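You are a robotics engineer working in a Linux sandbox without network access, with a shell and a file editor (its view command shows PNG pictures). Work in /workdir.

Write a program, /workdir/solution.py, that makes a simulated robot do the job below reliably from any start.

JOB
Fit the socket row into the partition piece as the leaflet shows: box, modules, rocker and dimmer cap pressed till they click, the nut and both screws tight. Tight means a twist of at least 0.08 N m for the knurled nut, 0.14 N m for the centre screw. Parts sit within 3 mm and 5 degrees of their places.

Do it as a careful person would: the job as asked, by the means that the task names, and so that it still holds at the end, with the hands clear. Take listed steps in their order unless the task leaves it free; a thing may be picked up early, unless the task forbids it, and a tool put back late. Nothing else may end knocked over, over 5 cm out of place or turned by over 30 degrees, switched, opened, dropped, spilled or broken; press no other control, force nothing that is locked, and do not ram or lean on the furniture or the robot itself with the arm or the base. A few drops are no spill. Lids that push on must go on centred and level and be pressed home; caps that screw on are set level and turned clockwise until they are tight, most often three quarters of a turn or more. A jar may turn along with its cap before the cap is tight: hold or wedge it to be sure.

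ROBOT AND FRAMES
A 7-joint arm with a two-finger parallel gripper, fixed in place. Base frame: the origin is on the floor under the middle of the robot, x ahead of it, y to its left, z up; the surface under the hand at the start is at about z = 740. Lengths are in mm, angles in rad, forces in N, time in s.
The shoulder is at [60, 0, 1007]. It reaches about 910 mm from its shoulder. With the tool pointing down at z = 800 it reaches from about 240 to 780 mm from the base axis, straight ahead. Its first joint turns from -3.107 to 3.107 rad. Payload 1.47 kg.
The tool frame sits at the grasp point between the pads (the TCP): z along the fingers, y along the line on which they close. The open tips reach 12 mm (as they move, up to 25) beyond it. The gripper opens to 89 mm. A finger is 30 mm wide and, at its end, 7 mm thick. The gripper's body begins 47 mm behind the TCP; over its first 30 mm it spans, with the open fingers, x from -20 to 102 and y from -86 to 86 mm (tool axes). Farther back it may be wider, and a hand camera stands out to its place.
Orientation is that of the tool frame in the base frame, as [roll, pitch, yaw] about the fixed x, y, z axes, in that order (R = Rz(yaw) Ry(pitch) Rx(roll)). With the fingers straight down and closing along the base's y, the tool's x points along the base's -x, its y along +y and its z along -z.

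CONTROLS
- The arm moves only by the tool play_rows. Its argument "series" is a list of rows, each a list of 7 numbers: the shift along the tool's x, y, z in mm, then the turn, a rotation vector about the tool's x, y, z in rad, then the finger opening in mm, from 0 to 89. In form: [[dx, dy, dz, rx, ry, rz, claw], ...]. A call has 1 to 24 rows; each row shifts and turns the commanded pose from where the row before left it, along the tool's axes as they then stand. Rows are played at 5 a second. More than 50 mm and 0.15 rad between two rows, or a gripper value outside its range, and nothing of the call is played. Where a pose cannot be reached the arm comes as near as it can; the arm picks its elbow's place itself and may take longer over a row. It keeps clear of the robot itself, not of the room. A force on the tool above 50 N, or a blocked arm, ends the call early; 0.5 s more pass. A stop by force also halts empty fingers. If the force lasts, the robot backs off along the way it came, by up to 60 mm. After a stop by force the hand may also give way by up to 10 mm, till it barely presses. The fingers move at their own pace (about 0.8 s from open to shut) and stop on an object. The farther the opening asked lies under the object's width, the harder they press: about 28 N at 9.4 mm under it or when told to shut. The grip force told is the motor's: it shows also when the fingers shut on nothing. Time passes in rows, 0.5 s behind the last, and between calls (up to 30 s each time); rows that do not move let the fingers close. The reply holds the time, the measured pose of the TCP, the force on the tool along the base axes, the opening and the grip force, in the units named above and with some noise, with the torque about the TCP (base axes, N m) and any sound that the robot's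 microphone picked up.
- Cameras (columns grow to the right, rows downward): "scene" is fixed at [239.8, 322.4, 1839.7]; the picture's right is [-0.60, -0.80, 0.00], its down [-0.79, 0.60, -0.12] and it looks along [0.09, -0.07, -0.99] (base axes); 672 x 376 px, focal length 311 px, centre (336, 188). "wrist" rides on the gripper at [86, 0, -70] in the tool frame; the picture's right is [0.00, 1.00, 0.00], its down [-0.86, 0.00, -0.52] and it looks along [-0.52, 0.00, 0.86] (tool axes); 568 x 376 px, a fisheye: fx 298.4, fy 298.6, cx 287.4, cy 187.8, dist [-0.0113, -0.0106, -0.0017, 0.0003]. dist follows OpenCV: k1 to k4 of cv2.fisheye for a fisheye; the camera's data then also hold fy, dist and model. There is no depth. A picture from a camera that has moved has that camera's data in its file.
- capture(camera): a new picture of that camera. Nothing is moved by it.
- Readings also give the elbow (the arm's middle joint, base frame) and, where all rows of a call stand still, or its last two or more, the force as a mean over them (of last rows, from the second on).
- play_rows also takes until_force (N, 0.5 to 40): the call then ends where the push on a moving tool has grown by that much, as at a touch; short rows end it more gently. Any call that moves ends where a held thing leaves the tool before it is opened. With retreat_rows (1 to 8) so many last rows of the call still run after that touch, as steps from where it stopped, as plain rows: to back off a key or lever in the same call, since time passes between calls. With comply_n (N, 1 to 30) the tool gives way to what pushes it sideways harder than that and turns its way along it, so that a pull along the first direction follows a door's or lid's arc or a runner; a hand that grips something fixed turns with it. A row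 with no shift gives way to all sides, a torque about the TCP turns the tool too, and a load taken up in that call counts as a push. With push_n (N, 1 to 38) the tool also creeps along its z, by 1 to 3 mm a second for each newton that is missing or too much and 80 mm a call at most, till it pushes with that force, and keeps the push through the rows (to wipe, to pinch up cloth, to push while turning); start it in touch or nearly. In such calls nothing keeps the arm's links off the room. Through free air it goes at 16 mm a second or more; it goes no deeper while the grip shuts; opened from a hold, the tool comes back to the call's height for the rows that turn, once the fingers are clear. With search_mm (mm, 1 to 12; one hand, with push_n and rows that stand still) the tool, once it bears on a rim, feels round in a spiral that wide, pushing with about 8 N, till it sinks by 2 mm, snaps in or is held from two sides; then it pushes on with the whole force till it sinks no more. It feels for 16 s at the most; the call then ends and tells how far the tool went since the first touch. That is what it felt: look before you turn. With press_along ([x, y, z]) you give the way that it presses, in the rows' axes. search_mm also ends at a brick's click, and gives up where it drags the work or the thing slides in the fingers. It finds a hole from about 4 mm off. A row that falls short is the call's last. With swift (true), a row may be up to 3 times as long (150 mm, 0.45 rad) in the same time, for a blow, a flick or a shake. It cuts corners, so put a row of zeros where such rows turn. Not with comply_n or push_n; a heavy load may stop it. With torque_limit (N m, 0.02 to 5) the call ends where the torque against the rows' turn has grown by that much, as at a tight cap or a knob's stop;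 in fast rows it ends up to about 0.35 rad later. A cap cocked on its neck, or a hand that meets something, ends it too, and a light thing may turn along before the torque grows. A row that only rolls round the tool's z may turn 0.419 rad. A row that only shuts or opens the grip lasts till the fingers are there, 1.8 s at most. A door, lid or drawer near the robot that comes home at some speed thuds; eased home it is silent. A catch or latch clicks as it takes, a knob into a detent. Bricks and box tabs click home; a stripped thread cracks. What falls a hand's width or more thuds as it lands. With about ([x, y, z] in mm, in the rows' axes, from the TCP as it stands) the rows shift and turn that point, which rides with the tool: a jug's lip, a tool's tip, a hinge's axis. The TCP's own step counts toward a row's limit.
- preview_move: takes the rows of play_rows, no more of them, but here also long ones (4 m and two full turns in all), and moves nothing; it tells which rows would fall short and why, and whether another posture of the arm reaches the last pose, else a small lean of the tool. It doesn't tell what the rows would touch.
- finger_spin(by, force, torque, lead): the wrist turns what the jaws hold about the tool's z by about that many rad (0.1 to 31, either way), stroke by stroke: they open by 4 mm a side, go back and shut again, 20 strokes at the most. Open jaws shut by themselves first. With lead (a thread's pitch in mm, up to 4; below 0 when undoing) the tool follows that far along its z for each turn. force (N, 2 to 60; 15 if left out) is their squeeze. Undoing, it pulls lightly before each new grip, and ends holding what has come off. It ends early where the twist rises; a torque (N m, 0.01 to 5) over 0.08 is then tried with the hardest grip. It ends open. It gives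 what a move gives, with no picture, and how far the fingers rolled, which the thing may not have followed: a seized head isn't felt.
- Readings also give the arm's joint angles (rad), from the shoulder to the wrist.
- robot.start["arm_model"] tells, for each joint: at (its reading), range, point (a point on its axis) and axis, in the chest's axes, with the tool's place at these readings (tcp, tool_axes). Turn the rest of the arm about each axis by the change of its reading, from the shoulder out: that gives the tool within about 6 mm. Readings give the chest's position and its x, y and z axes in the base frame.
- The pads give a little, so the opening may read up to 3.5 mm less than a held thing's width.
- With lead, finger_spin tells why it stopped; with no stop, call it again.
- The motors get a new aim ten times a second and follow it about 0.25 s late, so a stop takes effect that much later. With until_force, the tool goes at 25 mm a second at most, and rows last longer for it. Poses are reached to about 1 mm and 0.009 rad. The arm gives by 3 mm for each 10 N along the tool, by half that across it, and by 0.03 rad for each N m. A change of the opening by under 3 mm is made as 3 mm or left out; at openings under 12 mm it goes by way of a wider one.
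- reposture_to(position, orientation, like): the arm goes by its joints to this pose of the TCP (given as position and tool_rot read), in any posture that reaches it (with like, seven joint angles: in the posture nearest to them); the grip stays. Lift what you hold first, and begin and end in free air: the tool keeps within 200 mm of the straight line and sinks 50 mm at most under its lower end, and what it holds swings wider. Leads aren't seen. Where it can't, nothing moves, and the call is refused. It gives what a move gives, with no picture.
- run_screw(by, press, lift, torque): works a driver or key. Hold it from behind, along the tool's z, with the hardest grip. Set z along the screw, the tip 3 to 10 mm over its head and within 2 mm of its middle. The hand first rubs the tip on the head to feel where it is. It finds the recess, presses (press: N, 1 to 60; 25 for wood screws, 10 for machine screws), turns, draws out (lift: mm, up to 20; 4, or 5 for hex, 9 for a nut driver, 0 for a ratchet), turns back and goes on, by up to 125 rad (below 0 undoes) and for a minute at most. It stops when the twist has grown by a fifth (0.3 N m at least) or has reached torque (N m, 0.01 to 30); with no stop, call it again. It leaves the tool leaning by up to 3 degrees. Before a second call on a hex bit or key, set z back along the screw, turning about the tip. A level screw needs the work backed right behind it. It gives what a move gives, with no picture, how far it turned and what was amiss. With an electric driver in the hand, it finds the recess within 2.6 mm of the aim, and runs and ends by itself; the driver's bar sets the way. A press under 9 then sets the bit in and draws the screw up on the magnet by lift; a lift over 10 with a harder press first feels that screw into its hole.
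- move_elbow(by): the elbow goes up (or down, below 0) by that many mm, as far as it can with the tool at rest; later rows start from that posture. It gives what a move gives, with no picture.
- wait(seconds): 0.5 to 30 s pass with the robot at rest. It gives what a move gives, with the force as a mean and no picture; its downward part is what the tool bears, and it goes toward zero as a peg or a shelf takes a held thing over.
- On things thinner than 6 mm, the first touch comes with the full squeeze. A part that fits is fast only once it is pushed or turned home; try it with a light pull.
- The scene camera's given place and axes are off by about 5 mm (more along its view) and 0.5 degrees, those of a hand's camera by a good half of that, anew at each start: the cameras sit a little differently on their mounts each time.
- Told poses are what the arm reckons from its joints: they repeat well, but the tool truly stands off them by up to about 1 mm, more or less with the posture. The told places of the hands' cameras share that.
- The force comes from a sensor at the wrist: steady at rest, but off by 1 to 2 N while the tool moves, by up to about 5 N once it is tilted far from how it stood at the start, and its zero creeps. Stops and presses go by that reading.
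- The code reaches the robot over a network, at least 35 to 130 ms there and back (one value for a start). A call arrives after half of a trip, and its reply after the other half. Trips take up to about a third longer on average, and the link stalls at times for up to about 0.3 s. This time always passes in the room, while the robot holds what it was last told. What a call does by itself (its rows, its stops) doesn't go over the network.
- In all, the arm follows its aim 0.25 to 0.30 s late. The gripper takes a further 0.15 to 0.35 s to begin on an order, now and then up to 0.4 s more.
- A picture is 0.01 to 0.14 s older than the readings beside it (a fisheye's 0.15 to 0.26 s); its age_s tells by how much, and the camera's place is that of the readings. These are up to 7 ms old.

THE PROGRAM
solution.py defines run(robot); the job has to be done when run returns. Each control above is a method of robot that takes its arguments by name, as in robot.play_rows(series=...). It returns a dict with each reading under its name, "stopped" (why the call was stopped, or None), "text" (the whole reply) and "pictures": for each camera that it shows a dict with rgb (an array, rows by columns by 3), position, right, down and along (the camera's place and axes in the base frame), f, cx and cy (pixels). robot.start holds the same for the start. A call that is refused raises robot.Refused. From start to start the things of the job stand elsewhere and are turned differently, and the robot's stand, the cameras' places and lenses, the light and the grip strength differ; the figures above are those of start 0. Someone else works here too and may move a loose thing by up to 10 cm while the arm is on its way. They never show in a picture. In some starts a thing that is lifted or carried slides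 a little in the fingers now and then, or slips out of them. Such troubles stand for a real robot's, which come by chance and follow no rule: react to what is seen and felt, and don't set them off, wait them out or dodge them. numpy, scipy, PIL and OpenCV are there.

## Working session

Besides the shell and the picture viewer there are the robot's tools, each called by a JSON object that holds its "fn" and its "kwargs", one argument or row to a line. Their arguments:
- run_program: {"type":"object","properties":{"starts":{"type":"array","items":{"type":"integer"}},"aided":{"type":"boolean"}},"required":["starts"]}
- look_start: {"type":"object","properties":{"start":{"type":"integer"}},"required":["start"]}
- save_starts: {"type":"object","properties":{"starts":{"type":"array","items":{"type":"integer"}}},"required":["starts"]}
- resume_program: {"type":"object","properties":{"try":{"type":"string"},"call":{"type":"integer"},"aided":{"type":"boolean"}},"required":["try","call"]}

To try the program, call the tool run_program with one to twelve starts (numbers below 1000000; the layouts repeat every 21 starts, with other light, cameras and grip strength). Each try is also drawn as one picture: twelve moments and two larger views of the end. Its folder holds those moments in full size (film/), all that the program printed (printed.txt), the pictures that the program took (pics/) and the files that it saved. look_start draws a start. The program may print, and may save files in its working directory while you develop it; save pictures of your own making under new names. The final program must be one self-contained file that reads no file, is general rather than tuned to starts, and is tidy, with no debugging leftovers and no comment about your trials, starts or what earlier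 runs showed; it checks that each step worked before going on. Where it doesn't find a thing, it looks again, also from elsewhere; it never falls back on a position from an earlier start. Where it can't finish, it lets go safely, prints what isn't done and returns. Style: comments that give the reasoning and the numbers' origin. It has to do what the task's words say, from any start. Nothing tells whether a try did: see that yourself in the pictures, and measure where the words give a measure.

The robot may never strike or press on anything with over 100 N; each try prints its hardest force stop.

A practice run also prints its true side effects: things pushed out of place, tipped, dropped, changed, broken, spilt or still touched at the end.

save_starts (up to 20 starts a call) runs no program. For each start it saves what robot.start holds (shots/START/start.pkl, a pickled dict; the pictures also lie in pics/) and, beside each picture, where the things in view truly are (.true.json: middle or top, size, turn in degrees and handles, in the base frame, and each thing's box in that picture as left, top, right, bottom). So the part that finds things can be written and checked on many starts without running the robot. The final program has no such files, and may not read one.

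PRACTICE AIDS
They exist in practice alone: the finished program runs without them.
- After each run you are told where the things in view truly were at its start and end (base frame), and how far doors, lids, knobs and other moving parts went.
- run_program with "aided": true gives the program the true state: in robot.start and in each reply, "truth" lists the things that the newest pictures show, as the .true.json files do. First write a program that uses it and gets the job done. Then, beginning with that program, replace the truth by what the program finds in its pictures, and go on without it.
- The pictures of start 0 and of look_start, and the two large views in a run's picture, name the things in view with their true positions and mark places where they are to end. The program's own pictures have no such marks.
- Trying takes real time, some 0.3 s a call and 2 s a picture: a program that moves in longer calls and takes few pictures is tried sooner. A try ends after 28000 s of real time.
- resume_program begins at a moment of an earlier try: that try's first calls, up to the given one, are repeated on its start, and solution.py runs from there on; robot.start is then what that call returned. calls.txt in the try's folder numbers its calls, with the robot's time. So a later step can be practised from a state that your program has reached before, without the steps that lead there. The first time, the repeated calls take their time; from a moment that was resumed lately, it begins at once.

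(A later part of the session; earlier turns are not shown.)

```bash
cd /workdir && cat src/h_job.py src/z_run.py
```

```text
# ---------------------------------------------------------------- the job

class Seat:
    """Where a part ends: place in the row and height of its foot over the bench. Coming down it
    can first touch at entry over that; under inside it is past every rim and can be pressed."""

    def __init__(self, x, z, entry, inside, clicks=False):
        self.pose, self.entry, self.inside, self.clicks = pose((x, 0, z)), entry, inside, clicks


SEATS = {
    "box": Seat(0, 18, 47, 43, True),
    "power module": Seat(PLACES[0], 38, 30, 2.6, True), "data module": Seat(PLACES[1], 38, 30, 2.6, True),
    "switch module": Seat(PLACES[2], 38, 30, 2.6, True), "dimmer module": Seat(PLACES[3], 38, 30, 2.6, True),
    "frame": Seat(0, 63, 37, 1.7),
    "socket cover": Seat(PLACES[0], 70, 8, 2), "data cover": Seat(PLACES[1], 70, 8, 2),
    "rocker": Seat(PLACES[2], 70, 10, 2.5, True), "dimmer cover": Seat(PLACES[3], 70, 30, 3.4),
    "nut": Seat(PLACES[3], 79, 21, 12), "cap": Seat(PLACES[3], 80, 20, 10, True)}

FLOOR = 70 + COVER_FLOOR          # where a screw enters its cover, over the bench
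STANDING = FLOOR + 7.6            # the top of a screw that stands on its thread


class Job(Hand):

    def __init__(self, robot):
        super().__init__(robot)
        self.rest, self.untwisted = np.zeros(3), 0.     # the force and twist told in free air, just over a seat
        self.tight = set()                              # the places in the row whose screws are tight

    def where(self):
        """The held part's pose in the partition's frame."""
        return inv(self.at["partition"]) @ self.arm.pose @ self.in_hand

    def ease(self, T, *rises):
        """A pose of the tool is the easier, the more room the arm has and the farther its joints are from their ends."""
        if not self.reachable(T, *rises):
            return -np.inf
        q = self.chain.solve(T)
        return min(0, clearance(self.links(q), self.solids()) - 10) - abs(q[6]) - abs(q[3] - 1.8)

    def easiest(self, targets, *rises):
        """Of poses for the held part in the partition's frame."""
        return max(targets, key=lambda target: self.ease(self.at["partition"] @ target @ inv(self.in_hand), *rises))

    def line_up(self, target, rise):
        """Hover over a target and give the held part's pose for it. Part and partition are
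        measured in one picture, so the errors of arm and camera drop out."""
        partition = self.at["partition"]
        self.travel(raised(partition @ target @ inv(self.in_hand), rise))
        view = self.snap()
        if not self.still_held(view):
            raise Trouble(f"the {self.held} has shifted in the fingers")
        fit = Fit(SHAPES["partition"], partition, [view], np.array([1, 1, 0.05, 0.001, 0.001, 0.005]), 4.,
                  self.blockers(view, "partition"))
        return (fit.pose if fit.good() else partition) @ target

    def lower(self, T, entry, inside):
        """Bring the tool down toward T. Where the part lands on a rim, one corner after the other is led in."""
        arm = self.arm
        arm.line(raised(T, entry + 4), until_force=8)
        self.rest = arm.force
        for corner in ((1, 1), (-1, -1), (1, -1), (-1, 1), (1, 1), None):
            arm.line(raised(T, -3), step=2, until_force=5)
            say('landed', arm.pose[2, 3] - T[2, 3], self.where()[:3, 3])
            if arm.pose[2, 3] < T[2, 3] + inside:
                return True
            if corner and self.lead_in(raised(T, arm.pose[2, 3] - T[2, 3]), *corner):
                T = pose((*(arm.aim - T)[:2, 3], 0)) @ T
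        return False

    def lead_in(self, landed, x, y):
        """The arm is placed no better than the half mm of play that the parts have. So a part is
        tipped till one corner hangs 2 mm low, and slid along its diagonal with 5 N on it (2.7 mm of the
        arm's give): that corner is caught by the opening and guides the rest. Gives whether it sank in."""
        arm, shape, foot = self.arm, shape_of(self.held), landed @ self.in_hand
        tipped = 2 * np.array([-y / max(shape.width, COVER), x / max(shape.length, COVER), 0])
        start = foot @ pose((-1.8 * x, -1.8 * y, 0), tipped) @ inv(self.in_hand)
        arm.play([raised(arm.aim, 3), raised(start, 3), raised(start, -2.7)], still=1)
        # What goes over something is caught on the way back.
        for way in (1, 1, 1, 1, 1, -1, -1, -1, -1):
            arm.shift(foot[:3, :3] @ (0.9 * way * x, 0.9 * way * y, 0) + 0.07 * (arm.force - self.rest) * (1, 1, 0), still=1)
            sunk = (foot - arm.pose @ self.in_hand)[2, 3] > 1.2
            say('led', x, y, (inv(foot) @ arm.pose @ self.in_hand)[:3, 3], arm.force - self.rest)
            if sunk:
                now = (arm.pose @ self.in_hand - foot)[:3, 3] + 0.1 * (arm.force - self.rest) * (1, 1, 0)
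                arm.line(pose(now) @ landed, still=1)
                return True
        arm.play([raised(arm.aim, 5), raised(landed, 3)])
        return False

    def raise_grip(self, name, place):
        """Fingers that reach down to a cover's foot keep it out of the frame. Turned by 10
        degrees it rests on the frame by its corners, and there it is gripped anew, higher up."""
        arm = self.arm
        rise = HIGH_GRIP[name] - apply(inv(self.in_hand), (0, 0, tip(arm.width)))[2]
        if rise < 1:
            return
        if not self.lower(place @ flat(0, 0, 0, 10 * DEG) @ inv(self.in_hand), SEATS[name].entry, FRAME_TOP - LEDGE + 2):
            raise Trouble(f"the {name} does not come down on the frame")
        lying = arm.pose @ self.in_hand
        arm.grip(arm.width + 8)
        arm.lift(rise)
        arm.grip(0)
        self.in_hand = inv(arm.pose) @ lying
        arm.lift(5)
        arm.line(raised(place @ inv(self.in_hand), FRAME_TOP - LEDGE + 5))
        self.still_held(self.snap())

    def drop_in(self, name, place):
        """Fingers round a module's plate get no deeper than the board; it falls the last 12 mm
        between the box's walls."""
        arm, T = self.arm, place @ inv(self.in_hand)
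        arm.line(raised(T, 40), until_force=8)
        self.rest = arm.force
        depth = max(1.5, self.level + BOARD + 1 - lowest(T @ fingers(arm.width)))
        arm.line(raised(T, depth), step=3, until_force=5, still=1)
        say('landed', arm.pose[2, 3] - T[2, 3], self.where()[:3, 3])
        self.let_go(2)
        self.at[name] = place

    def dropped_in(self, name, place):
        """Whether a part that slipped over its seat lies in it. An empty seat may show much the
        same outline, so the colour has to agree too."""
        arm, shape = self.arm, shape_of(name)
        if name not in self.last or name == "nut" or norm((self.last[name] - place)[:2, 3]) > 50:
            return False
        hovers = [raised(place @ flat(0, 0, 0, heading * DEG) @ DOWN, shape.height + HOVER) for heading in ALONG]
        arm.grip(89)
        self.travel(max(hovers, key=self.ease))
        view = self.snap().meter(self.at["partition"])
        fit = Fit(shape, place, [view], SEATED, 3., self.solids())
        say('dropped in?', fit.share, Survey([view], place, (9, 9)).off_colour(shape, place))
        return fit.good(0.8) and Survey([view], place, (9, 9)).off_colour(shape, place) < 0.6

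    def set_in(self, name):
        """Fetch a part and lower it into its seat. Gives the pose that it is to have."""
        seat = SEATS[name]
        if self.dropped_in(name, self.at["partition"] @ seat.pose):
            del self.last[name]
            return self.at["partition"] @ seat.pose
        self.fetch(name)
        turns = range(0, 360, 15 if name in ("nut", "cap") else 180)
        target = self.easiest([seat.pose @ flat(0, 0, 0, turn * DEG) for turn in turns], -3, seat.entry + 45)
        for _ in range(3):
            place = self.line_up(target, seat.entry + 45)
            if "module" in name and self.gripped > BLOCK + 10:
                self.drop_in(name, place)
                return place
            if name in HIGH_GRIP:
                self.raise_grip(name, place)
            T = place @ inv(self.in_hand)
            if self.lower(T, min(seat.entry, self.arm.pose[2, 3] - T[2, 3] - 4), seat.inside) and self.still_held(self.snap()):
                off = (self.arm.pose @ self.in_hand - place)[:3, 3]
                say('seated off', name, off)
                if off[2] < seat.inside + 0.5 and norm(off[:2]) < 3:
                    return place
            self.arm.line(raised(T, seat.entry + 45), step=10)
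        raise Trouble(f"the {name} does not go into its place")

    def press_home(self, name):
        """Press on a part's top with the fingertips, unless it stands too high to be in its guides.
        On the dimmer module they come down beside the bush and shut on it; open, they would splay."""
        arm, opening, part = self.arm, 20 * (name == "dimmer module"), self.at[name]
        top = RIM - 3 if name == "box" else BLOCK_TOP if opening else shape_of(name).height
        T = flat(*part[:2, 3], part[2, 3] + top + tip(opening), yaw_of(arm.aim)) @ DOWN
        arm.line(raised(T, 25), step=10)
        if name == "box":
            # Across the divider, which would else get between the fingers.
            T = T @ flat(0, 0, 0, -np.sign(arm.joints[6]) * np.pi / 2)
            arm.line(raised(T, 25))
        arm.grip(opening)
        self.rest = arm.force
        arm.line(raised(T, -8), step=2, until_force=5)
        say('touched', arm.pose[2, 3] - T[2, 3])
        if arm.pose[2, 3] < T[2, 3] + SEATS[name].inside + 2:
            arm.grip(0)
            arm.press(self.rest)
            arm.grip(opening)

    def leave(self, name, place):
        """Rise from a fitted part and see that it stays, within the task's 3 mm and 5 degrees."""
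        arm = self.arm
        arm.lift(HOVER)
        arm.grip(89)
        view = self.snap()
        fit = Fit(shape_of(name), place, [view], SEATED, 5., self.blockers(view, name))
        off = inv(place) @ fit.pose
        say(name, 'off its place', off[:3, 3], turn_of(off) / DEG, fit.share)
        self.at[name], snapped, arm.heard = fit.pose, arm.snapped, ""
        if not fit.good(0.6):
            self.lose(name)
            raise Trouble(f"the {name} is not seen in its place")
        if norm(off[:3, 3]) > 3 or norm(turn_of(off)) > 5 * DEG:
            raise Trouble(f"the {name} sits askew")
        if SEATS[name].clicks and not snapped:
            raise Trouble(f"the {name} does not click")
        self.at[name] = place
        self.fitted.add(name)

    def fit_part(self, name):
        arm, clicks = self.arm, SEATS[name].clicks
        # After a trouble, a part that has clicked already is left where it is.
        place = self.at["partition"] @ SEATS[name].pose if arm.snapped and name in self.at else self.set_in(name)
        if self.held:
            if clicks:
                arm.press(self.rest)
            self.let_go(3)
        # It may have been let fall, or have slid in the fingers before it clicked.
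        if clicks and not arm.snapped:
            self.at[name] = place
            self.press_home(name)
        self.leave(name, place)

    def fit_nut(self, name):
        arm, place = self.arm, self.set_in(name)
        for count in range(6):
            stopped = arm.call("finger_spin", by=20, force=15, torque=0.14, lead=1.)
            arm.resync()
            say('spun', self.where()[:3, 3])
            if stopped:
                break
            if count == 0:
                # The nut is on its thread now; the open fingers rise so as not to end on the cover.
                arm.opening = arm.width
                arm.lift(2)
        self.let_go(3)
        if not (stopped and "torque asked for" in stopped):
            raise Trouble("the nut does not get tight")
        self.leave(name, place)

    def peck(self, T):
        """Find a screw's hole by straight pecks on a widening spiral. Dragged sideways the
        screw would tilt in the pads, and a tilted screw jams in its thread."""
        arm, centre, height, through = self.arm, T, 10., False
        arm.line(raised(T, height + 2), until_force=8)
        for count in range(45):
            radius = 0.7 if through else 0.4 * np.sqrt(count)
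            aim = pose((radius * np.cos(2.4 * count), radius * np.sin(2.4 * count), 0)) @ centre
            arm.play([raised(arm.aim, 1.5)] * 2 + [raised(aim, height + 1.5)], still=1)
            arm.line(raised(aim, -2), step=1, until_force=3)
            height = arm.pose[2, 3] - T[2, 3]
            say('pecked', height, self.where()[:3, 3], arm.reply["moment"])
            if height < 1.7:
                return
            # Under the cover's 3 mm floor comes the module's hole; the cover slides to meet it.
            if height < 5 and not through:
                centre = pose((*(arm.pose - T)[:2, 3], 0)) @ T
            through = height < 5
        raise Trouble("the screw does not go into its hole")

    def stand_screw(self, name, x):
        """The hand is pitched nearly level so that the screw hangs upright. Pointing along the
        row, the fingers pass over the data cover's blocks and can set it 6 mm deep."""
        arm = self.arm
        self.fetch(name)
        seat = self.at["partition"] @ pose((x, 0, FLOOR - 6)) @ inv(SCREW_TIP)
        self.travel(raised(seat @ inv(self.in_hand), 55))
        self.peck(seat @ inv(self.in_hand))
        self.let_go(3)
        arm.lift(50)
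        head = apply(self.at["partition"], (x, 0, STANDING - 1))
        view = self.look(head, 230)
        # The log of green / blue is about 1 on the brass head and under 0.2 on either cover.
        if view:
            _, green, blue = np.median(view.sample(view.project(head + circle(5.5, 0)[:, :3])[None])[0], 0) + 12
            say('standing', np.log(green / blue))
            if np.log(green / blue) < 0.4:
                self.lose(name)
                raise Trouble(f"the {name} does not stand in its hole")
        self.fitted.add(name)

    def aim_bit(self, x):
        """The tool's pose that sets the driver's tip on a standing screw. A touch on the board in front
        of the frame tells just how far the tip stands out. The picture gives that to 1 mm, so if the
        two differ by 2 mm, the driver has slid in the fingers in between."""
        arm = self.arm
        target = self.easiest([flat(x, 0, STANDING - BIT, turn * DEG) for turn in range(0, 360, 30)], -10, 30)
        for _ in range(3):
            T = self.line_up(target, 30) @ inv(self.in_hand)
            board = pose(self.at["partition"][:3, :3] @ (0, -57, BOARD - STANDING)) @ T
            arm.line(raised(board, 30 + STANDING - BOARD))
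            if not arm.line(raised(board, 5), step=5, until_force=4):
                arm.line(raised(board, -8), step=1, until_force=3)
            longer = arm.pose[2, 3] - board[2, 3]
            say('board touch', longer)
            arm.lift(15 + STANDING - BOARD)
            if abs(longer) < 2:
                break
        return raised(T, longer)

    def feel_recess(self, T):
        """Touch down on a widening ring till the bit stands in a screw's recess. There the tip is 2 mm under
        the top of a standing head, 4.8 mm once the screw is driven; beside the head it is 5.7 mm under it or more."""
        arm = self.arm
        arm.line(raised(T, 15))
        for aside in [(0, 0)] + [(r * np.cos(a), r * np.sin(a)) for r in (2, 3.6) for a in np.arange(6) * np.pi / 3 + r]:
            aim = pose((*aside, 0)) @ T
            arm.line(raised(aim, 5), step=5, until_force=4, still=1)
            # The arm's aim is coarse in angle, which counts at the end of the long driver.
            aim = pose((*((aim - arm.pose) @ self.in_hand)[:2, 3], 0)) @ aim
            self.rest, self.untwisted = arm.force, arm.twist
            arm.line(raised(aim, -6), step=1, until_force=3)
            say('bit touch', aside, self.where()[:3, 3], arm.pose[2, 3] - T[2, 3])
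            if -5.3 < arm.pose[2, 3] - T[2, 3] < -1.1:
                return True
            arm.lift(8, step=3)
        return False

    def drive_screw(self, x):
        """The driver runs while it is pushed on, till its clutch clicks. That slips at 0.5 N m
        or more, well over the 0.14 N m that is asked for."""
        arm = self.arm
        for _ in range(3):
            if self.feel_recess(self.aim_bit(x)):
                arm.heard = ""
                for _ in range(5):
                    arm.play([], still=8, **arm.bearing_down(13))
                    if "click" in arm.heard:
                        break
                say('driven', arm.twist - self.untwisted, self.where()[:3, 3], 'click' in arm.heard)
                if arm.twist - self.untwisted > 0.25:
                    self.tight.add(x)
                self.draw_bit()
            arm.lift(25, step=3, until_force=8)
            if x in self.tight:
                return
        raise Trouble("a screw does not get tight")

    def draw_bit(self):
        """The clutch leaves the bit wedged in the screw, and a pull of 5 N may undo a module. So the
        hand pulls with 3 N only and gives way to the twist, rocking a little, till the bit is out."""
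        arm, low = self.arm, self.arm.pose[2, 3]
        for count in range(25):
            axis = (arm.aim @ self.in_hand)[:3, 3]
            give = (arm.force - self.rest + 3 * UP) * (0.15, 0.15, 0.3)
            turn = 0.09 * (arm.twist - self.untwisted) + 0.015 * (-1) ** count
            arm.line(pose(axis + give, (0, 0, turn)) @ pose(-axis) @ arm.aim, still=2)
            say('drawn', arm.pose[2, 3] - low, arm.force - self.rest, round(arm.twist - self.untwisted, 2), round(yaw_of(arm.pose), 3))
            if arm.pose[2, 3] > low + 3:
                return arm.resync()
        raise Trouble("the bit sticks in its screw")

    def tighten_screws(self):
        self.fetch("driver")
        for x in PLACES[1::-1]:
            if x not in self.tight:
                self.drive_screw(x)
        self.put_driver_back()

    def clear_opening(self):
        """What lies under the opening would be shut in by the box. One part may be in the way of another."""
        for name in sorted((*PARTS, *SCREWS), key=lambda name: -shape_of(name).height) * 2:
            if name in self.at and self.in_opening(name):
                self.attempt(lambda: (self.take(name), self.set_down()), tries=2)
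        self.account_for("box")
        if any(self.in_opening(name) for name in (*PARTS, *SCREWS) if name in self.at):
            raise Trouble("a part lies under the opening")

    def attempt(self, step, *arguments, tries=4):
        """Try a step till it works. Gives None then, else the last trouble."""
        self.arm.heard = ""
        for _ in range(tries):
            try:
                step(*arguments)
                return None
            except Trouble as error:
                trouble = error
                say('TROUBLE', trouble); print('TROUBLE', trouble); save(self, 'trouble%d' % _N[0])
            for _ in range(3):
                try:
                    self.recover()
                    break
                except Trouble as error:
                    say('TROUBLE in recover', error); print('TROUBLE in recover', error)
            else:
                break
        return trouble

    def steps(self):
        """The leaflet's steps in its order."""
        def fit(*names):
            return [(f"the {name}", self.fit_nut if name == "nut" else self.fit_part, name) for name in names]

        return [("finding the parts", self.explore), ("clearing the opening", self.clear_opening),
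                *fit("box", "power module", "data module", "switch module", "dimmer module", "frame",
                     "socket cover", "data cover"),
                ("the data cover's screw", self.stand_screw, SCREWS[0], PLACES[1]),
                ("the socket cover's screw", self.stand_screw, SCREWS[1], PLACES[0]),
                ("tightening the screws", self.tighten_screws), *fit("rocker", "dimmer cover", "nut", "cap")]


def run(robot):
    job = Job(robot)
    steps = job.steps()
    for index, (_, *step) in enumerate(steps):
        trouble = job.attempt(*step)
        if trouble:
            job.give_up()
            print(f"Stopped: {trouble}. Not done: {', '.join(what for what, *_ in steps[index:])}.")
            return
    print("The socket row is fitted.")
```

```bash
cd /workdir && cat src/f_hand.py
```

```text
# ---------------------------------------------------------------- planning grips

class Grip:
    """A way to hold a part: the tool in the part's frame, and the width between the pads. Pads that
    come with a skew need more room, span, until they have turned the part square. The hand comes and
    goes along out. fits: the part can be fitted so. cost counts against a grip that serves less well."""

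    def __init__(self, tool, width, span, cost, out=UP, skew=0., fits=False):
        self.tool, self.width, self.span, self.cost = tool, width, span, cost
        self.out, self.skew, self.fits = out, skew, fits

    def backed(self, by):
        return pose(by * self.out) @ self.tool


def from_above(headings, width, low, fits=True, x=0., tilt=0., skew=0., span=None, cost=0.):
    """Grips on an upright part, by the camera's heading in its frame and by how high over its foot
    the fingertips end. A lean about the closing line keeps the pads flat on the part and brings
    the wrist nearer; then the pads' low corner is set on the middle."""
    span, grips = span or width / np.cos(skew * DEG) + 30 * np.tan(abs(skew * DEG)), []
    for heading, lean, slide in product(headings, (0, 12, 24, 36, 48, -12, -24), (0, 8, -8)):
        angle, plain = (tilt + lean) * DEG, fits and not (lean or slide or skew)
        ends = pose((slide + 22 * np.sin(angle), 0, low + 15 * abs(np.sin(angle))), (0, -angle, 0))
        tool = flat(x, 0, 0, (heading + skew) * DEG) @ ends @ DOWN @ pose((0, 0, -tip(width)))
        extra = 10 * (not plain) + 10 * abs(lean * DEG) + abs(slide) / 4 + 20 * (span / width - 1)
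        grips.append(Grip(tool, width, span, cost + extra, skew=skew * DEG, fits=plain))
    return grips


# Headings: the fingers close across the row, along it, on any side, or all round.
ACROSS, ALONG, SIDES, ROUND = (0, 180), (90, 270), (0, 90, 180, 270), range(0, 360, 15)


def square(width, low, across_fits=True, cost=0.):
    return [grip for headings, skew in product((ACROSS, ALONG), (0, -15, 15, -30, 30))
            for grip in from_above(headings, width, low, headings == ALONG or across_fits, skew=skew, cost=cost)]


# The more of a part is between the pads the better it holds, so flat parts are gripped down
# to the bench. A cover that lies on the frame leaves room only for a higher grip.
DEEP = 0.4
HIGH_GRIP = {"socket cover": 7, "data cover": 7, "rocker": 7, "dimmer cover": 3}
MODULES = [name for name in SHAPES if "module" in name]
GRIPS = {
    # The box hangs level from its middle divider; outside it the fingers would meet the board.
    "box": from_above(ALONG, 2, 20),
    # A module's block offers the pads only 5 mm, so it is rather carried by its plate. Across
    # the row the fingers would land on the box's pins when they hold the block.
    **dict.fromkeys(MODULES, from_above(ACROSS, 70, 13) + square(BLOCK, PLATE + 1.5, False, 12)),
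    "frame": from_above(ACROSS, 81, 0.8) + from_above(ALONG, 24, DEEP, False),
    **{name: square(COVER, DEEP) + square(COVER, low, cost=12) for name, low in HIGH_GRIP.items()},
    "nut": from_above(ROUND, 21, DEEP), "cap": from_above(ROUND, 36, 4),
    # The head goes in the pads' corner, so that the shank stands clear of the fingers' side.
    # The tilt keeps the box on the hand's back off the frame when the screw is stood up.
    "screw": from_above([0], HEAD, 0, x=13.5, tilt=-5)
    + [grip for heading in ROUND for grip in from_above([heading], HEAD, 1, False, -3, span=HEAD + 8 * abs(np.sin(heading * DEG)))],
    # The driver often stands too far out for an upright hand. From the side the camera also sees its pad.
    "driver": [grip for tilt in (-30, -35, -40) for grip in from_above(ALONG, 42, 172, tilt=tilt)]}
GRIPS["dimmer module"] = GRIPS["dimmer module"] + from_above(SIDES, BUSH, BLOCK_TOP + 1.5, False, cost=5)


def faces(headings, width, length, low, high, span=None):
    """Pairs of opposite faces: the frame between them with its y across, their distance, and their size."""
    return [(flat(0, 0, (low + high) / 2, heading * DEG), width, span or width, length, high - low) for heading in headings]


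# By these a part can be pinched however it lies.
FACES = {
    "box": faces(ALONG, 2, 60, 3, RIM - 3) + faces(ACROSS, 67, 60, 0, RIM, 73)
    + [(pose((0, 0, RIM / 2), (side * np.pi / 2, 0, 0)), RIM, RIM, 40, 73) for side in (-1, 1)],
    "frame": faces(ALONG, 24, 46, 0, LEDGE) + faces(ACROSS, 81, 60, 0, FRAME_TOP),
    **dict.fromkeys(MODULES, faces(SIDES, 70, 70, PLATE - 1.5, PLATE) + faces(SIDES, BLOCK, BLOCK, PLATE, PLATE + 6)
                    + faces(ACROSS, 38, 38, 0, PLATE - 4) + faces(ALONG, 38, 38, 0, PLATE - 4, BLOCK)),
    **{name: faces(SIDES, COVER, COVER, 0, SHAPES[name].height) for name in HIGH_GRIP},
    "nut": faces(ROUND, 21, 2, 0, 9), "cap": faces(ROUND, 36, 2, 0, 20), "screw": [], "driver": faces(SIDES, 42, 30, 140, 200)}


def rests(shape):
    """The ways to put a part on the bench, each with its roll from upright in degrees. Let go with
    a small roll it falls upright; else it lands on a side from which the next grip rights it."""
    headings = ROUND if shape.round else SIDES if shape.length == shape.width else ACROSS
    turned = [(0, np.eye(4))] + [(roll, pose(turn=(roll * DEG, 0, 0)) @ flat(0, 0, 0, heading * DEG))
                                 for roll, heading in product((20, 35, 50, 65, 80, 90, 100, 120, 150, 180), headings)]
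    return np.array([roll for roll, _ in turned]), np.array([raised(T, -lowest(T @ shape.solids)) for _, T in turned])


def possible(rest, tool, width):
    """Which of these rests leave the hand over the bench. Leaning by more than 63 degrees it would bring the wrist down on it."""
    T = rest @ tool
    solids = T[:, None] @ hand(width)
    return ((solids[..., 2, 3] - np.abs(solids[..., 2, :3]).sum(-1)).min(1) > -1) & (T[:, 2, 2] < -0.45)


def pinches(name, at):
    """Grips from every side on a part that lies so, given over the bench. They cost the more, the
    farther from upright the part would have to be put down, and the less of it the pads cover."""
    rolls, rest = rests(shape_of(name))
    for (frame, width, span, length, height), lean in product(FACES[kind_of(name)], range(0, 360, 10)):
        axes = frame @ pose(turn=(0, lean * DEG, 0)) @ DOWN
        steep = -(at @ axes)[2, 2]
        if steep < 0.45:
            continue
        face = apply(frame, np.mgrid[-1:1:21j, 0:1, -1:1:9j].reshape(3, -1).T * (length / 2, 0, height / 2))
        for slide in (0, 8, -8, 16, -16):
            middle = axes @ pose((slide, 0, -tip(width)))
            deepest = min(16, (lowest(at @ middle @ hand(width)) - 0.5) / steep)
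            for depth in deepest - np.r_[0:17:2, 22, 30]:
                tool = middle @ pose((0, 0, depth))
                # A pad is 28 mm wide and long, and begins 3 mm from the fingertip.
                x, _, z = apply(inv(tool), face).T
                within = 14 - np.maximum(np.abs(x), np.abs(z - tip(width) + 17))
                if within.max() > 2:
                    roll = rolls[possible(rest, tool, width)].min(initial=200)
                    lever = norm(face[within > 0].mean(0) - frame[:3, 3])
                    yield Grip(tool, width, span, 20 + roll / 3 + 20 / within.max() + lever / 4 + 3 * (1 - steep), -tool[:3, 2])


HOVER = 90.       # the tool looks from this far over a grip; the fingertips then clear the partition
NEAR = 40.        # and from this far it comes straight at the part


class Planner(Bench):
    """Finds ways to get at a part. It moves nothing."""

    def reachable(self, T, *rises):
        q = self.chain.solve(T)
        return q is not None and all(self.chain.solve(raised(T, rise), q) is not None for rise in rises)

    def elbow_room(self, T, solids):
        """Whether the arm reaches a pose, can rise from it, and touches nothing there."""
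        if not self.reachable(T, HOVER):
            return False
        links = self.links(self.chain.solve(T))
        return min(clearance(links, solids), lowest(links) - self.level) > 0

    def play_left(self, T, opening, width, solids, out=UP):
        """The least gap round the hand while it comes at a grip and shuts."""
        moving = np.concatenate([T @ pose((0, 0, tip(width) - tip(opening))) @ fingers(opening), T @ hand_body(opening)])
        way = [0 * out, 8 * out, 20 * out, NEAR * out, NEAR * out + 25 * UP]
        return clearance(np.concatenate([pose(back) @ moving for back in way]), solids, 6.)

    def in_opening(self, name):
        shaft = self.at["partition"] @ block(SLOT[0], SLOT[1], 0, BOARD)[None]
        return clearance(self.at[name] @ shape_of(name).solids, shaft) < 0

    def grips(self, name, at):
        """The grips with room for the hand on a part that lies so, the cheapest first, each with its opening."""
        solids, own = self.solids(name), at @ shape_of(name).solids
        grips = GRIPS[kind_of(name)] if upright(at) else []
        if not self.stands(at):
            grips = grips + list(pinches(name, raised(at, -self.level)))
        options = [(grip.cost, order, grip, None) for order, grip in enumerate(grips)]
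        heapq.heapify(options)
        while options:
            cost, order, grip, opening = heapq.heappop(options)
            if opening:
                yield grip, opening
                continue
            T, out = at @ grip.tool, at[:3, :3] @ grip.out
            if lowest(T @ hand(grip.width)) < self.level - 1 or clearance(T @ fingers(grip.width), solids, 1.) < 0.5:
                continue
            # The play is shared between the part's side of the fingers and the other.
            gap, opening = max((min(self.play_left(T, opening, grip.width, solids, out), (opening - grip.span) / 2 - 1.5,
                                    6 if grip.out is UP else self.play_left(T, opening, grip.width, own, out) - 1.5), opening)
                               for opening in {min(89, grip.span + 2 * margin) for margin in (8, 5, 3)})
            if gap > 0.5 and self.elbow_room(T, solids) and self.reachable(at @ grip.backed(NEAR), HOVER - NEAR):
                heapq.heappush(options, (cost + 4 / gap + 0.1 * abs(self.chain.solve(T)[6]), order, grip, opening))

    def way_out(self, name, grip):
        """The tool's poses that take a part up to over the board, or None. A part that reaches
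        under the board is first slid clear; one in the opening is turned square to it."""
        W, T, solids, tool = self.at["partition"], raised(self.at[name], 2), self.solids(name), grip.tool
        moving = np.concatenate([shape_of(name).solids, tool @ hand(grip.width)])
        board, (x, y) = W @ SHAPES["partition"].solids, (inv(W) @ T)[:2, 3]
        turn = wrap(yaw_of(inv(W) @ T), np.pi / 2) * (not shape_of(name).round and name not in SCREWS)
        centred = [W @ flat(to, 0, 0, -turn) @ pose((-x, -y, 0)) @ inv(W) @ T
                   for to in (np.clip(x, -80, 80), x) if self.in_opening(name)]
        aside = [W @ pose((far * np.cos(a), far * np.sin(a), 0)) @ inv(W) @ T
                 for far in (4, 8, 14, 22, 35, 50, 70) for a in np.arange(8) * np.pi / 4]
        least = min(1, clearance(T @ moving, solids)) - 0.1

        def slides(ends):
            for end in ends:
                way = [between(T, end, share) for share in np.linspace(0, 1, 2 + int(norm((end - T)[:3, 3]) / 4))]
                if clearance(np.concatenate([P @ moving for P in way]), solids) > least and self.reachable(end @ tool, HOVER):
                    yield way

        # A part that leans on the board has no gap to it to begin with, and one that hangs
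        # in the opening is guided by it as far as the hand gives.
        give = 3 if lowest(T @ shape_of(name).solids) > self.level + 7 else 0.3
        for wanted in (2.5, 0.3, min(0.3, clearance(T @ moving, board) - give)):
            for way in slides([T, *centred, *aside]):
                if clearance(np.concatenate([raised(way[-1], rise) @ moving for rise in range(0, 64, 8)]), board) > wanted:
                    return [P @ tool for P in way]
        for way in slides(centred):
            way += self.thread(way[-1], moving, solids)
            if way[-1][2, 3] > self.level + BOARD and self.reachable(way[-1] @ tool, 20):
                return [P @ tool for P in way]
        return None

    def thread(self, T, moving, solids):
        """A module's plate is wider than the opening, so it has to come out tipped about the
        row. Of the ways over a lattice of rise, side step and tip, the widest is taken."""
        axis = self.at["partition"] @ pose((0, 0, PLATE))
        queue, seen = [(-2., 0, 0, (0, 0, 0), [])], {(0, 0, 0)}
        while queue:
            tightness, _, _, here, way = heapq.heappop(queue)
            if here[0] * 3 > BOARD + 25:
                return way
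            for step in ((1, 0, 0), (0, 1, 0), (0, -1, 0), (0, 0, 1), (0, 0, -1)):
                rise, side, tipped = there = tuple(np.add(here, step))
                if there not in seen and abs(side) <= 6 and abs(tipped) <= 10:
                    seen.add(there)
                    P = axis @ pose((0, 1.5 * side, 3 * rise), (5 * tipped * DEG, 0, 0)) @ inv(axis) @ T
                    gap = min(clearance(P @ moving, solids, 2.), lowest(P @ moving) - self.level + 1)
                    if gap > 0.3:
                        heapq.heappush(queue, (max(tightness, -gap), -rise, len(way), there, way + [P]))
        return []

    def plan_grip(self, name, failed=()):
        """The cheapest grip from which the part can be taken out and its opening, or None.
        Grips like those that have failed are tried last."""
        def tried(plan):
            offs = [inv(tool) @ plan[0].tool for tool in failed]
            return sum(norm(turn_of(off)) < 0.3 and norm(off[:3, 3]) < 3 for off in offs) > 1

        plans = sorted(islice(self.grips(name, self.at[name]), 12), key=tried)
        return next((plan for plan in plans if self.way_out(name, plan[0])), None)

    def plan_rake(self, name):
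        """Where shut fingers come down behind a part that has no room round it, and by what
        they push it to where it has. They lean over the part so as to reach under the board;
        where even so they cannot get behind it, they come down on top and drag it."""
        T, solids = self.at[name], self.solids(name)
        own = T @ shape_of(name).solids
        least = min(1, clearance(own, solids)) - 0.1
        strokes = []
        for length, heading in product((45, 70, 100), range(0, 360, 30)):
            ahead = flat(*own[:, :2, 3].mean(0), self.level, yaw_of(self.at["partition"]) + heading * DEG)
            push = length * ahead[:3, 0]
            if clearance(np.concatenate([pose(push * share) @ own for share in np.linspace(0, 1, 6)]), solids) > least \
                    and self.on_bench(pose(push) @ T) and next(self.grips(name, pose(0.8 * push) @ T), None):
                strokes.append((ahead, push))
        for short, aside, (ahead, push) in product(range(0, 32, 4), (0, 8, -8, 16, -16), strokes):
            tool = self.behind(own, solids, ahead @ pose((0, aside, 0)), push, short)
            if tool is not None:
                return tool, push
        raise Trouble(f"there is no room to grip the {name}")

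    def behind(self, own, solids, ahead, push, short):
        """The pose of shut fingers, so far short of a part's back, that leaves the most room for a push."""
        best, widest, shut = None, 1., hand(0)
        for lean, side in product((0, 12, 24, 35, 40, 45), (90, -90)):
            tool = ahead @ pose(turn=(0, lean * DEG, 0)) @ flat(0, 0, 0, side * DEG) @ DOWN @ pose((0, 0, -tip(0)))
            tool = raised(tool, self.level + 1.5 - lowest(tool @ shut))
            while clearance(tool @ shut, own, 3.) < 2:
                tool = pose(-ahead[:3, 0]) @ tool
            tool = landed = pose(short * ahead[:3, 0]) @ tool
            while clearance(landed @ shut, own, 3.) < -1:
                landed = landed @ pose((0, 0, -1))
            if clearance(pose(3 * ahead[:3, 0]) @ landed @ shut, own, 3.) > 0:
                continue
            way = [landed @ pose((0, 0, -back)) for back in range(0, 120, 10)]
            way += [pose(push * share) @ landed for share in (0.5, 1)]
            gap = clearance(np.concatenate([P @ shut for P in way]), solids, 4.)
            if gap > widest and all(self.reachable(P) for P in (tool, *way[-3:])):
                best, widest = tool, gap
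        return best

    def free_spot(self, taken=None):
        """A pose for the held part, as near upright as the grip allows, where it is easy to grip
        again and away from a spot that is taken; or None."""
        name, solids, shape, width = self.held, self.solids(), shape_of(self.held), self.arm.width
        places = [self.at["partition"] @ pose((x, y, 0)) for x in range(-360, 361, 20) for y in range(-170, 171, 20)
                  if abs(x) > 170 or abs(y) > 75]
        places = [place for place in places if taken is None or norm((place - taken)[:2, 3]) > 70]
        places = sorted(filter(self.on_bench, places), key=lambda place: abs(self.chain.polar(place)[0] - 420))
        sites = [place @ flat(0, 0, 0, yaw * DEG) for place, yaw in product(places, range(0, 360, 45))]
        tool, (rolls, rest) = inv(self.in_hand), rests(shape)
        good = possible(rest, tool, self.gripped) | (rolls == 0) * self.grip.fits
        for roll in np.unique(rolls[good]):
            # Of rests with the same roll the one is taken where the hand stands steepest.
            lying = min(rest[good & (rolls == roll)], key=lambda T: (T @ tool)[2, 2])
            fallen = flat(0, 0, 0, yaw_of(lying))
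            ground = np.concatenate([lying @ shape.solids, fallen @ shape.solids])
            gaps = np.digitize([clearance(site @ ground, solids, 26.) for site in sites], (6, 14, 25))
            for index in np.argsort(-gaps, kind="stable")[:np.count_nonzero(gaps)]:
                at = sites[index] @ lying
                if self.play_left(at @ tool, width + 16, width, solids, at[:3, :3] @ self.grip.out) > 5 \
                        and self.elbow_room(at @ tool, solids) and abs(self.chain.solve(at @ tool)[6]) < 2.5 \
                        and self.easy_to_fit(name, sites[index] @ fallen, solids):
                    return at
        return None

    def easy_to_fit(self, name, at, solids):
        return any(self.play_left(at @ grip.tool, min(89, grip.width + 16), grip.width, solids) > 5
                   and self.reachable(at @ grip.tool, HOVER) for grip in GRIPS[kind_of(name)] if grip.fits)
```

```bash
cd /workdir && cat dev/trace.py dev/aid.py dev/t7.py dev/final.py dev/st.py dev/lastv.py dev/lib.py; cat runs/063_start116/printed.txt | head -40; grep -n "== saved" runs/063_start116/trace.txt | head
```

```text
import pickle as _pk, re as _re, os as _os
np.set_printoptions(precision=2, suppress=True, linewidth=200)
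_LOG = open('trace.txt', 'w') if _os.path.basename(_os.getcwd()) not in ('dev', 'workdir', 'src') else open(_os.devnull, 'w')
_N = [0]
_VIEWS = []
_DRAW = [True]
def say(*a):
    print(*a, file=_LOG, flush=True)
def _short(t):
    t=t.replace('the force on the tool changed by as much as was asked; the commanded pose now lies on the row\'s line, as far along as the tool got','FORCE')
    return _re.sub(r'mean force: \[.*?\]','',t)[:400]
def trace(arm, control, arguments):
    _N[0] += 1
    r = arm.reply
    extra = [l for l in r['text'].split('\n') if not _re.match(r'(time_s|position|tool_rot|contact_force|moment|width|grasp_force|joint|elbow|chest)', l)]
    opt = {k: v for k, v in arguments.items() if k not in ('series','position','like','orientation')}
    say('  #%d' % _N[0], control if control != 'play_rows' else 'rows%d' % len(arguments['series']), opt or '', 't', r['time_s'], r['position'], 'F', r['contact_force'], 'w', r['width'], r['grasp_force'], 'j3 %.2f' % r['joint angles'][2], _short(' | '.join(extra)))
_FITS = [0]
def trace_fit(fit, shape, views, seen):
    if not _DRAW[0] or len(views) > 1 or __import__("sys")._getframe(2).f_code.co_name in ("check_round","squared","<genexpr>"): return
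    _FITS[0] += 1
    v = views[0]; shown, pixels, normal, found = seen[0]
    im = cv2.resize(v.data['rgb'][..., ::-1], None, fx=2, fy=2, interpolation=cv2.INTER_CUBIC)
    P = v.project(apply(fit.pose, shape.edges[shown, :3]))
    for q, p, n, f in zip(P, pixels, normal, found):
        ok = f > 4 and abs((q - p) @ n) < 0.8
        cv2.circle(im, tuple(int(k) for k in (q + .5) * 2), 1, (0, 255, 0) if ok else (255, 0, 255), -1)
    name = [k for k, s in [*SHAPES.items(), *HELD.items()] if s is shape or s.tumbled is shape][:1]
    cv2.imwrite('fit%03d_%s.jpg' % (_FITS[0], name[0].replace(' ', '_') if name else 'x'), im)
    say('   fit', _FITS[0], name, fit.pose[:3, 3], turn_of(fit.pose) / DEG, 'share %.2f n %d str %.2f' % (fit.share, fit.count, fit.strength))
def keep(view, tag, truth=None):
    _N[0] += 1
    _VIEWS.append(dict(pic=view.data, tool=view.tool, opening=getattr(view, 'opening', 0), camera=view.camera, tag=tag, call=_N[0], truth=truth))
    say('  #%d' % _N[0], 'capture', len(_VIEWS) - 1, tag)
def dump(**more):
    _pk.dump(dict(views=_VIEWS, **more), open('views.pkl', 'wb'))
NAMES={'cavity box':'box','four-way frame':'frame','switch rocker':'rocker','knurled nut':'nut','dimmer cap':'cap','electric cross screwdriver':'driver','socket row leaflet':'leaflet','tool block':'tool block'}
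def aided_world(b):
    import sys,pickle,glob
    T0={t['name']:t['centre'] for t in b.robot.start['truth']}
    def miss(i):
        L={t['name']:t['centre'] for t in pickle.load(open('/workdir/dev/truth.pkl','rb'))[i]}
        return np.median([norm(np.array(L[n])-T0[n]) for n in T0 if n in L])
    layout=min(range(20),key=miss); say('layout',layout)
    f=[x for x in glob.glob('/workdir/runs/0*_start%d/log.pkl'%layout) if x.split('/')[3][:3] in('009','010','011')][0]
    L=pickle.load(open(f,'rb')); x=pickle.load(open('/workdir/dev/part.pkl','rb'))[layout]
    b.at['partition']=flat(x[0],x[1],740,x[3]/100); S=[]
    for e in L['log']:
        for t in e['truth']:
            n=NAMES.get(t['name'],t['name'])
            if n=='centre screw':
                if not any(np.allclose(t['centre'],u['centre'],atol=3) for u in S): S.append(t)
            elif n in SHAPES:
                b.at[n]=flat(*t['centre'][:2],740,t['yaw']*DEG)
                if n=='leaflet': b.at[n]=b.at[n]@pose((0,-96,0))
    for n in('driver','tool block'): b.at[n]=b.at['partition']@pose((-440,100,0))
    for i,t in enumerate(S): b.at['screw %d'%(i+1)]=flat(*t['centre'][:2],740,t['yaw']*DEG+np.pi)@pose((4.5,0,0))
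def save(b,tag):
    d={k:v for k,v in b.__dict__.items() if k not in('robot','arm','chain','grip','rng')}
    _pk.dump((d,b.chain.__dict__,b.arm.aim,b.arm.opening,_N[0]),open('state_%s.pkl'%tag.replace(' ','_'),'wb')); say('== saved',tag,'at call',_N[0])
def restore(cls,robot,run,tag):
    import glob
    d,ch,aim,opening,n=_pk.load(open(glob.glob('/workdir/runs/%s*/state_%s.pkl'%(run,tag.replace(' ','_')))[0],'rb'))
    b=cls.__new__(cls); b.__dict__.update(d); b.robot=robot; b.chain=Chain.__new__(Chain); b.chain.__dict__.update(ch)
    a=b.arm=Arm.__new__(Arm); a.robot,a.chain,a.reply,a.heard,a.aim,a.opening,a.slipped=robot,b.chain,robot.start,'',aim,opening,False; _N[0]=n
    return b
def go(b,first=None,last=None):
    steps=b.steps()
    if first: steps=steps[[s[0] for s in steps].index(first)+1:]
    for what,step,*a in steps:
        t=b.attempt(step,*a)
        if t: print('FAILED',what,t); return
        save(b,what)
        if what==last: return
    print('ALL DONE')
def run(robot):
  try: go(Job(robot))
  finally: dump()
# builds the final solution.py from src/, without the development lines
import glob,re,ast,sys
out=[]
head='''"""Fits the four-way socket row into the partition piece, in the leaflet's order.

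The parts are found by their edges and colours in wrist pictures, and measured again in the fingers.
They are lowered by touch, pressed till they are heard to click, and turned till the twist is reached.
A step that fails is tried again after what has moved or fallen has been looked for.
"""

'''
for f in sorted(glob.glob('/workdir/src/*.py')):
    L=open(f).read().split('\n')
    if L[-1]=='': L.pop()
    for l in L:
        if re.match(r'\s*(say|trace|trace_fit|keep)\(',l) or "say('at'" in l: continue
        out.append(l)
s=head+'\n'.join(out)+'\n'
old='''                try:
                    self.recover()
                    break
                except Trouble as error:
'''
assert old in s
s=s.replace(old,'''                with suppress(Trouble):
                    self.recover()
                    break
''')
old=s[s.index('    def where(self):'):s.index('    def ease(self')]
s=s.replace(old,'')
assert 'self.where' not in s
ast.parse(s)
open(sys.argv[1] if len(sys.argv)>1 else '/workdir/solution.py','w').write(s)
exec(open('/workdir/dev/lib.py').read())
import types,time
def state(run,tag):
    d,ch,aim,opening,n=pickle.load(open(glob.glob('/workdir/runs/%s*/state_%s.pkl'%(run,tag))[0],'rb'))
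    b=Job.__new__(Job); b.__dict__.update(d); b.chain=Chain.__new__(Chain); b.chain.__dict__.update(ch)
    b.arm=types.SimpleNamespace(width=88.,aim=aim,pose=aim); return b
from lib import *
# lastv.py out run:index ...   montage of saved views
ims=[];lab=[]
for a in sys.argv[1:]:
    run,idx=a.split(':'); V,D=load(run)
    for i in idx.split(','): ims.append(V[int(i)].data['rgb'][...,::-1].copy()); lab.append(run+':'+i)
mont(ims,2 if len(ims)<=4 else 3,'v/a.png',1.0,lab)
import sys,glob,pickle,os
os.chdir('/workdir')
for _f in sorted(glob.glob('/workdir/src/[a-y]_*.py'))+['/workdir/dev/trace.py']: exec(compile(open(_f).read(),_f,'exec'))
_DRAW[0]=False
sys.path.insert(0,'/workdir')
from mont import mont
def load(run):
    D=pickle.load(open(glob.glob('/workdir/runs/%s*/views.pkl'%run)[0],'rb'))
    out=[]
    for e in D['views']:
        v=View(e['pic'],e['tool'],e['opening']); v.camera=e['camera']; v.tag=e['tag']; v.truth=e['truth']; v.opening=e['opening']; v.call=e['call']; out.append(v)
    return out,D
TROUBLE the arm finds no way
TROUBLE in recover the arm finds no way
TROUBLE in recover the arm finds no way
TROUBLE in recover a thing slipped out of the fingers
TROUBLE the dimmer module slipped out of the fingers
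TROUBLE a thing slipped out of the fingers
TROUBLE the arm fell short of a pose
TROUBLE the arm fell short of a pose
FAILED the box the arm fell short of a pose
116:== saved finding the parts at call 64
196:== saved trouble120 at call 120
324:== saved clearing the opening at call 244
339:== saved trouble257 at call 257
644:== saved trouble507 at call 507
737:== saved trouble569 at call 569
833:== saved trouble634 at call 634
```

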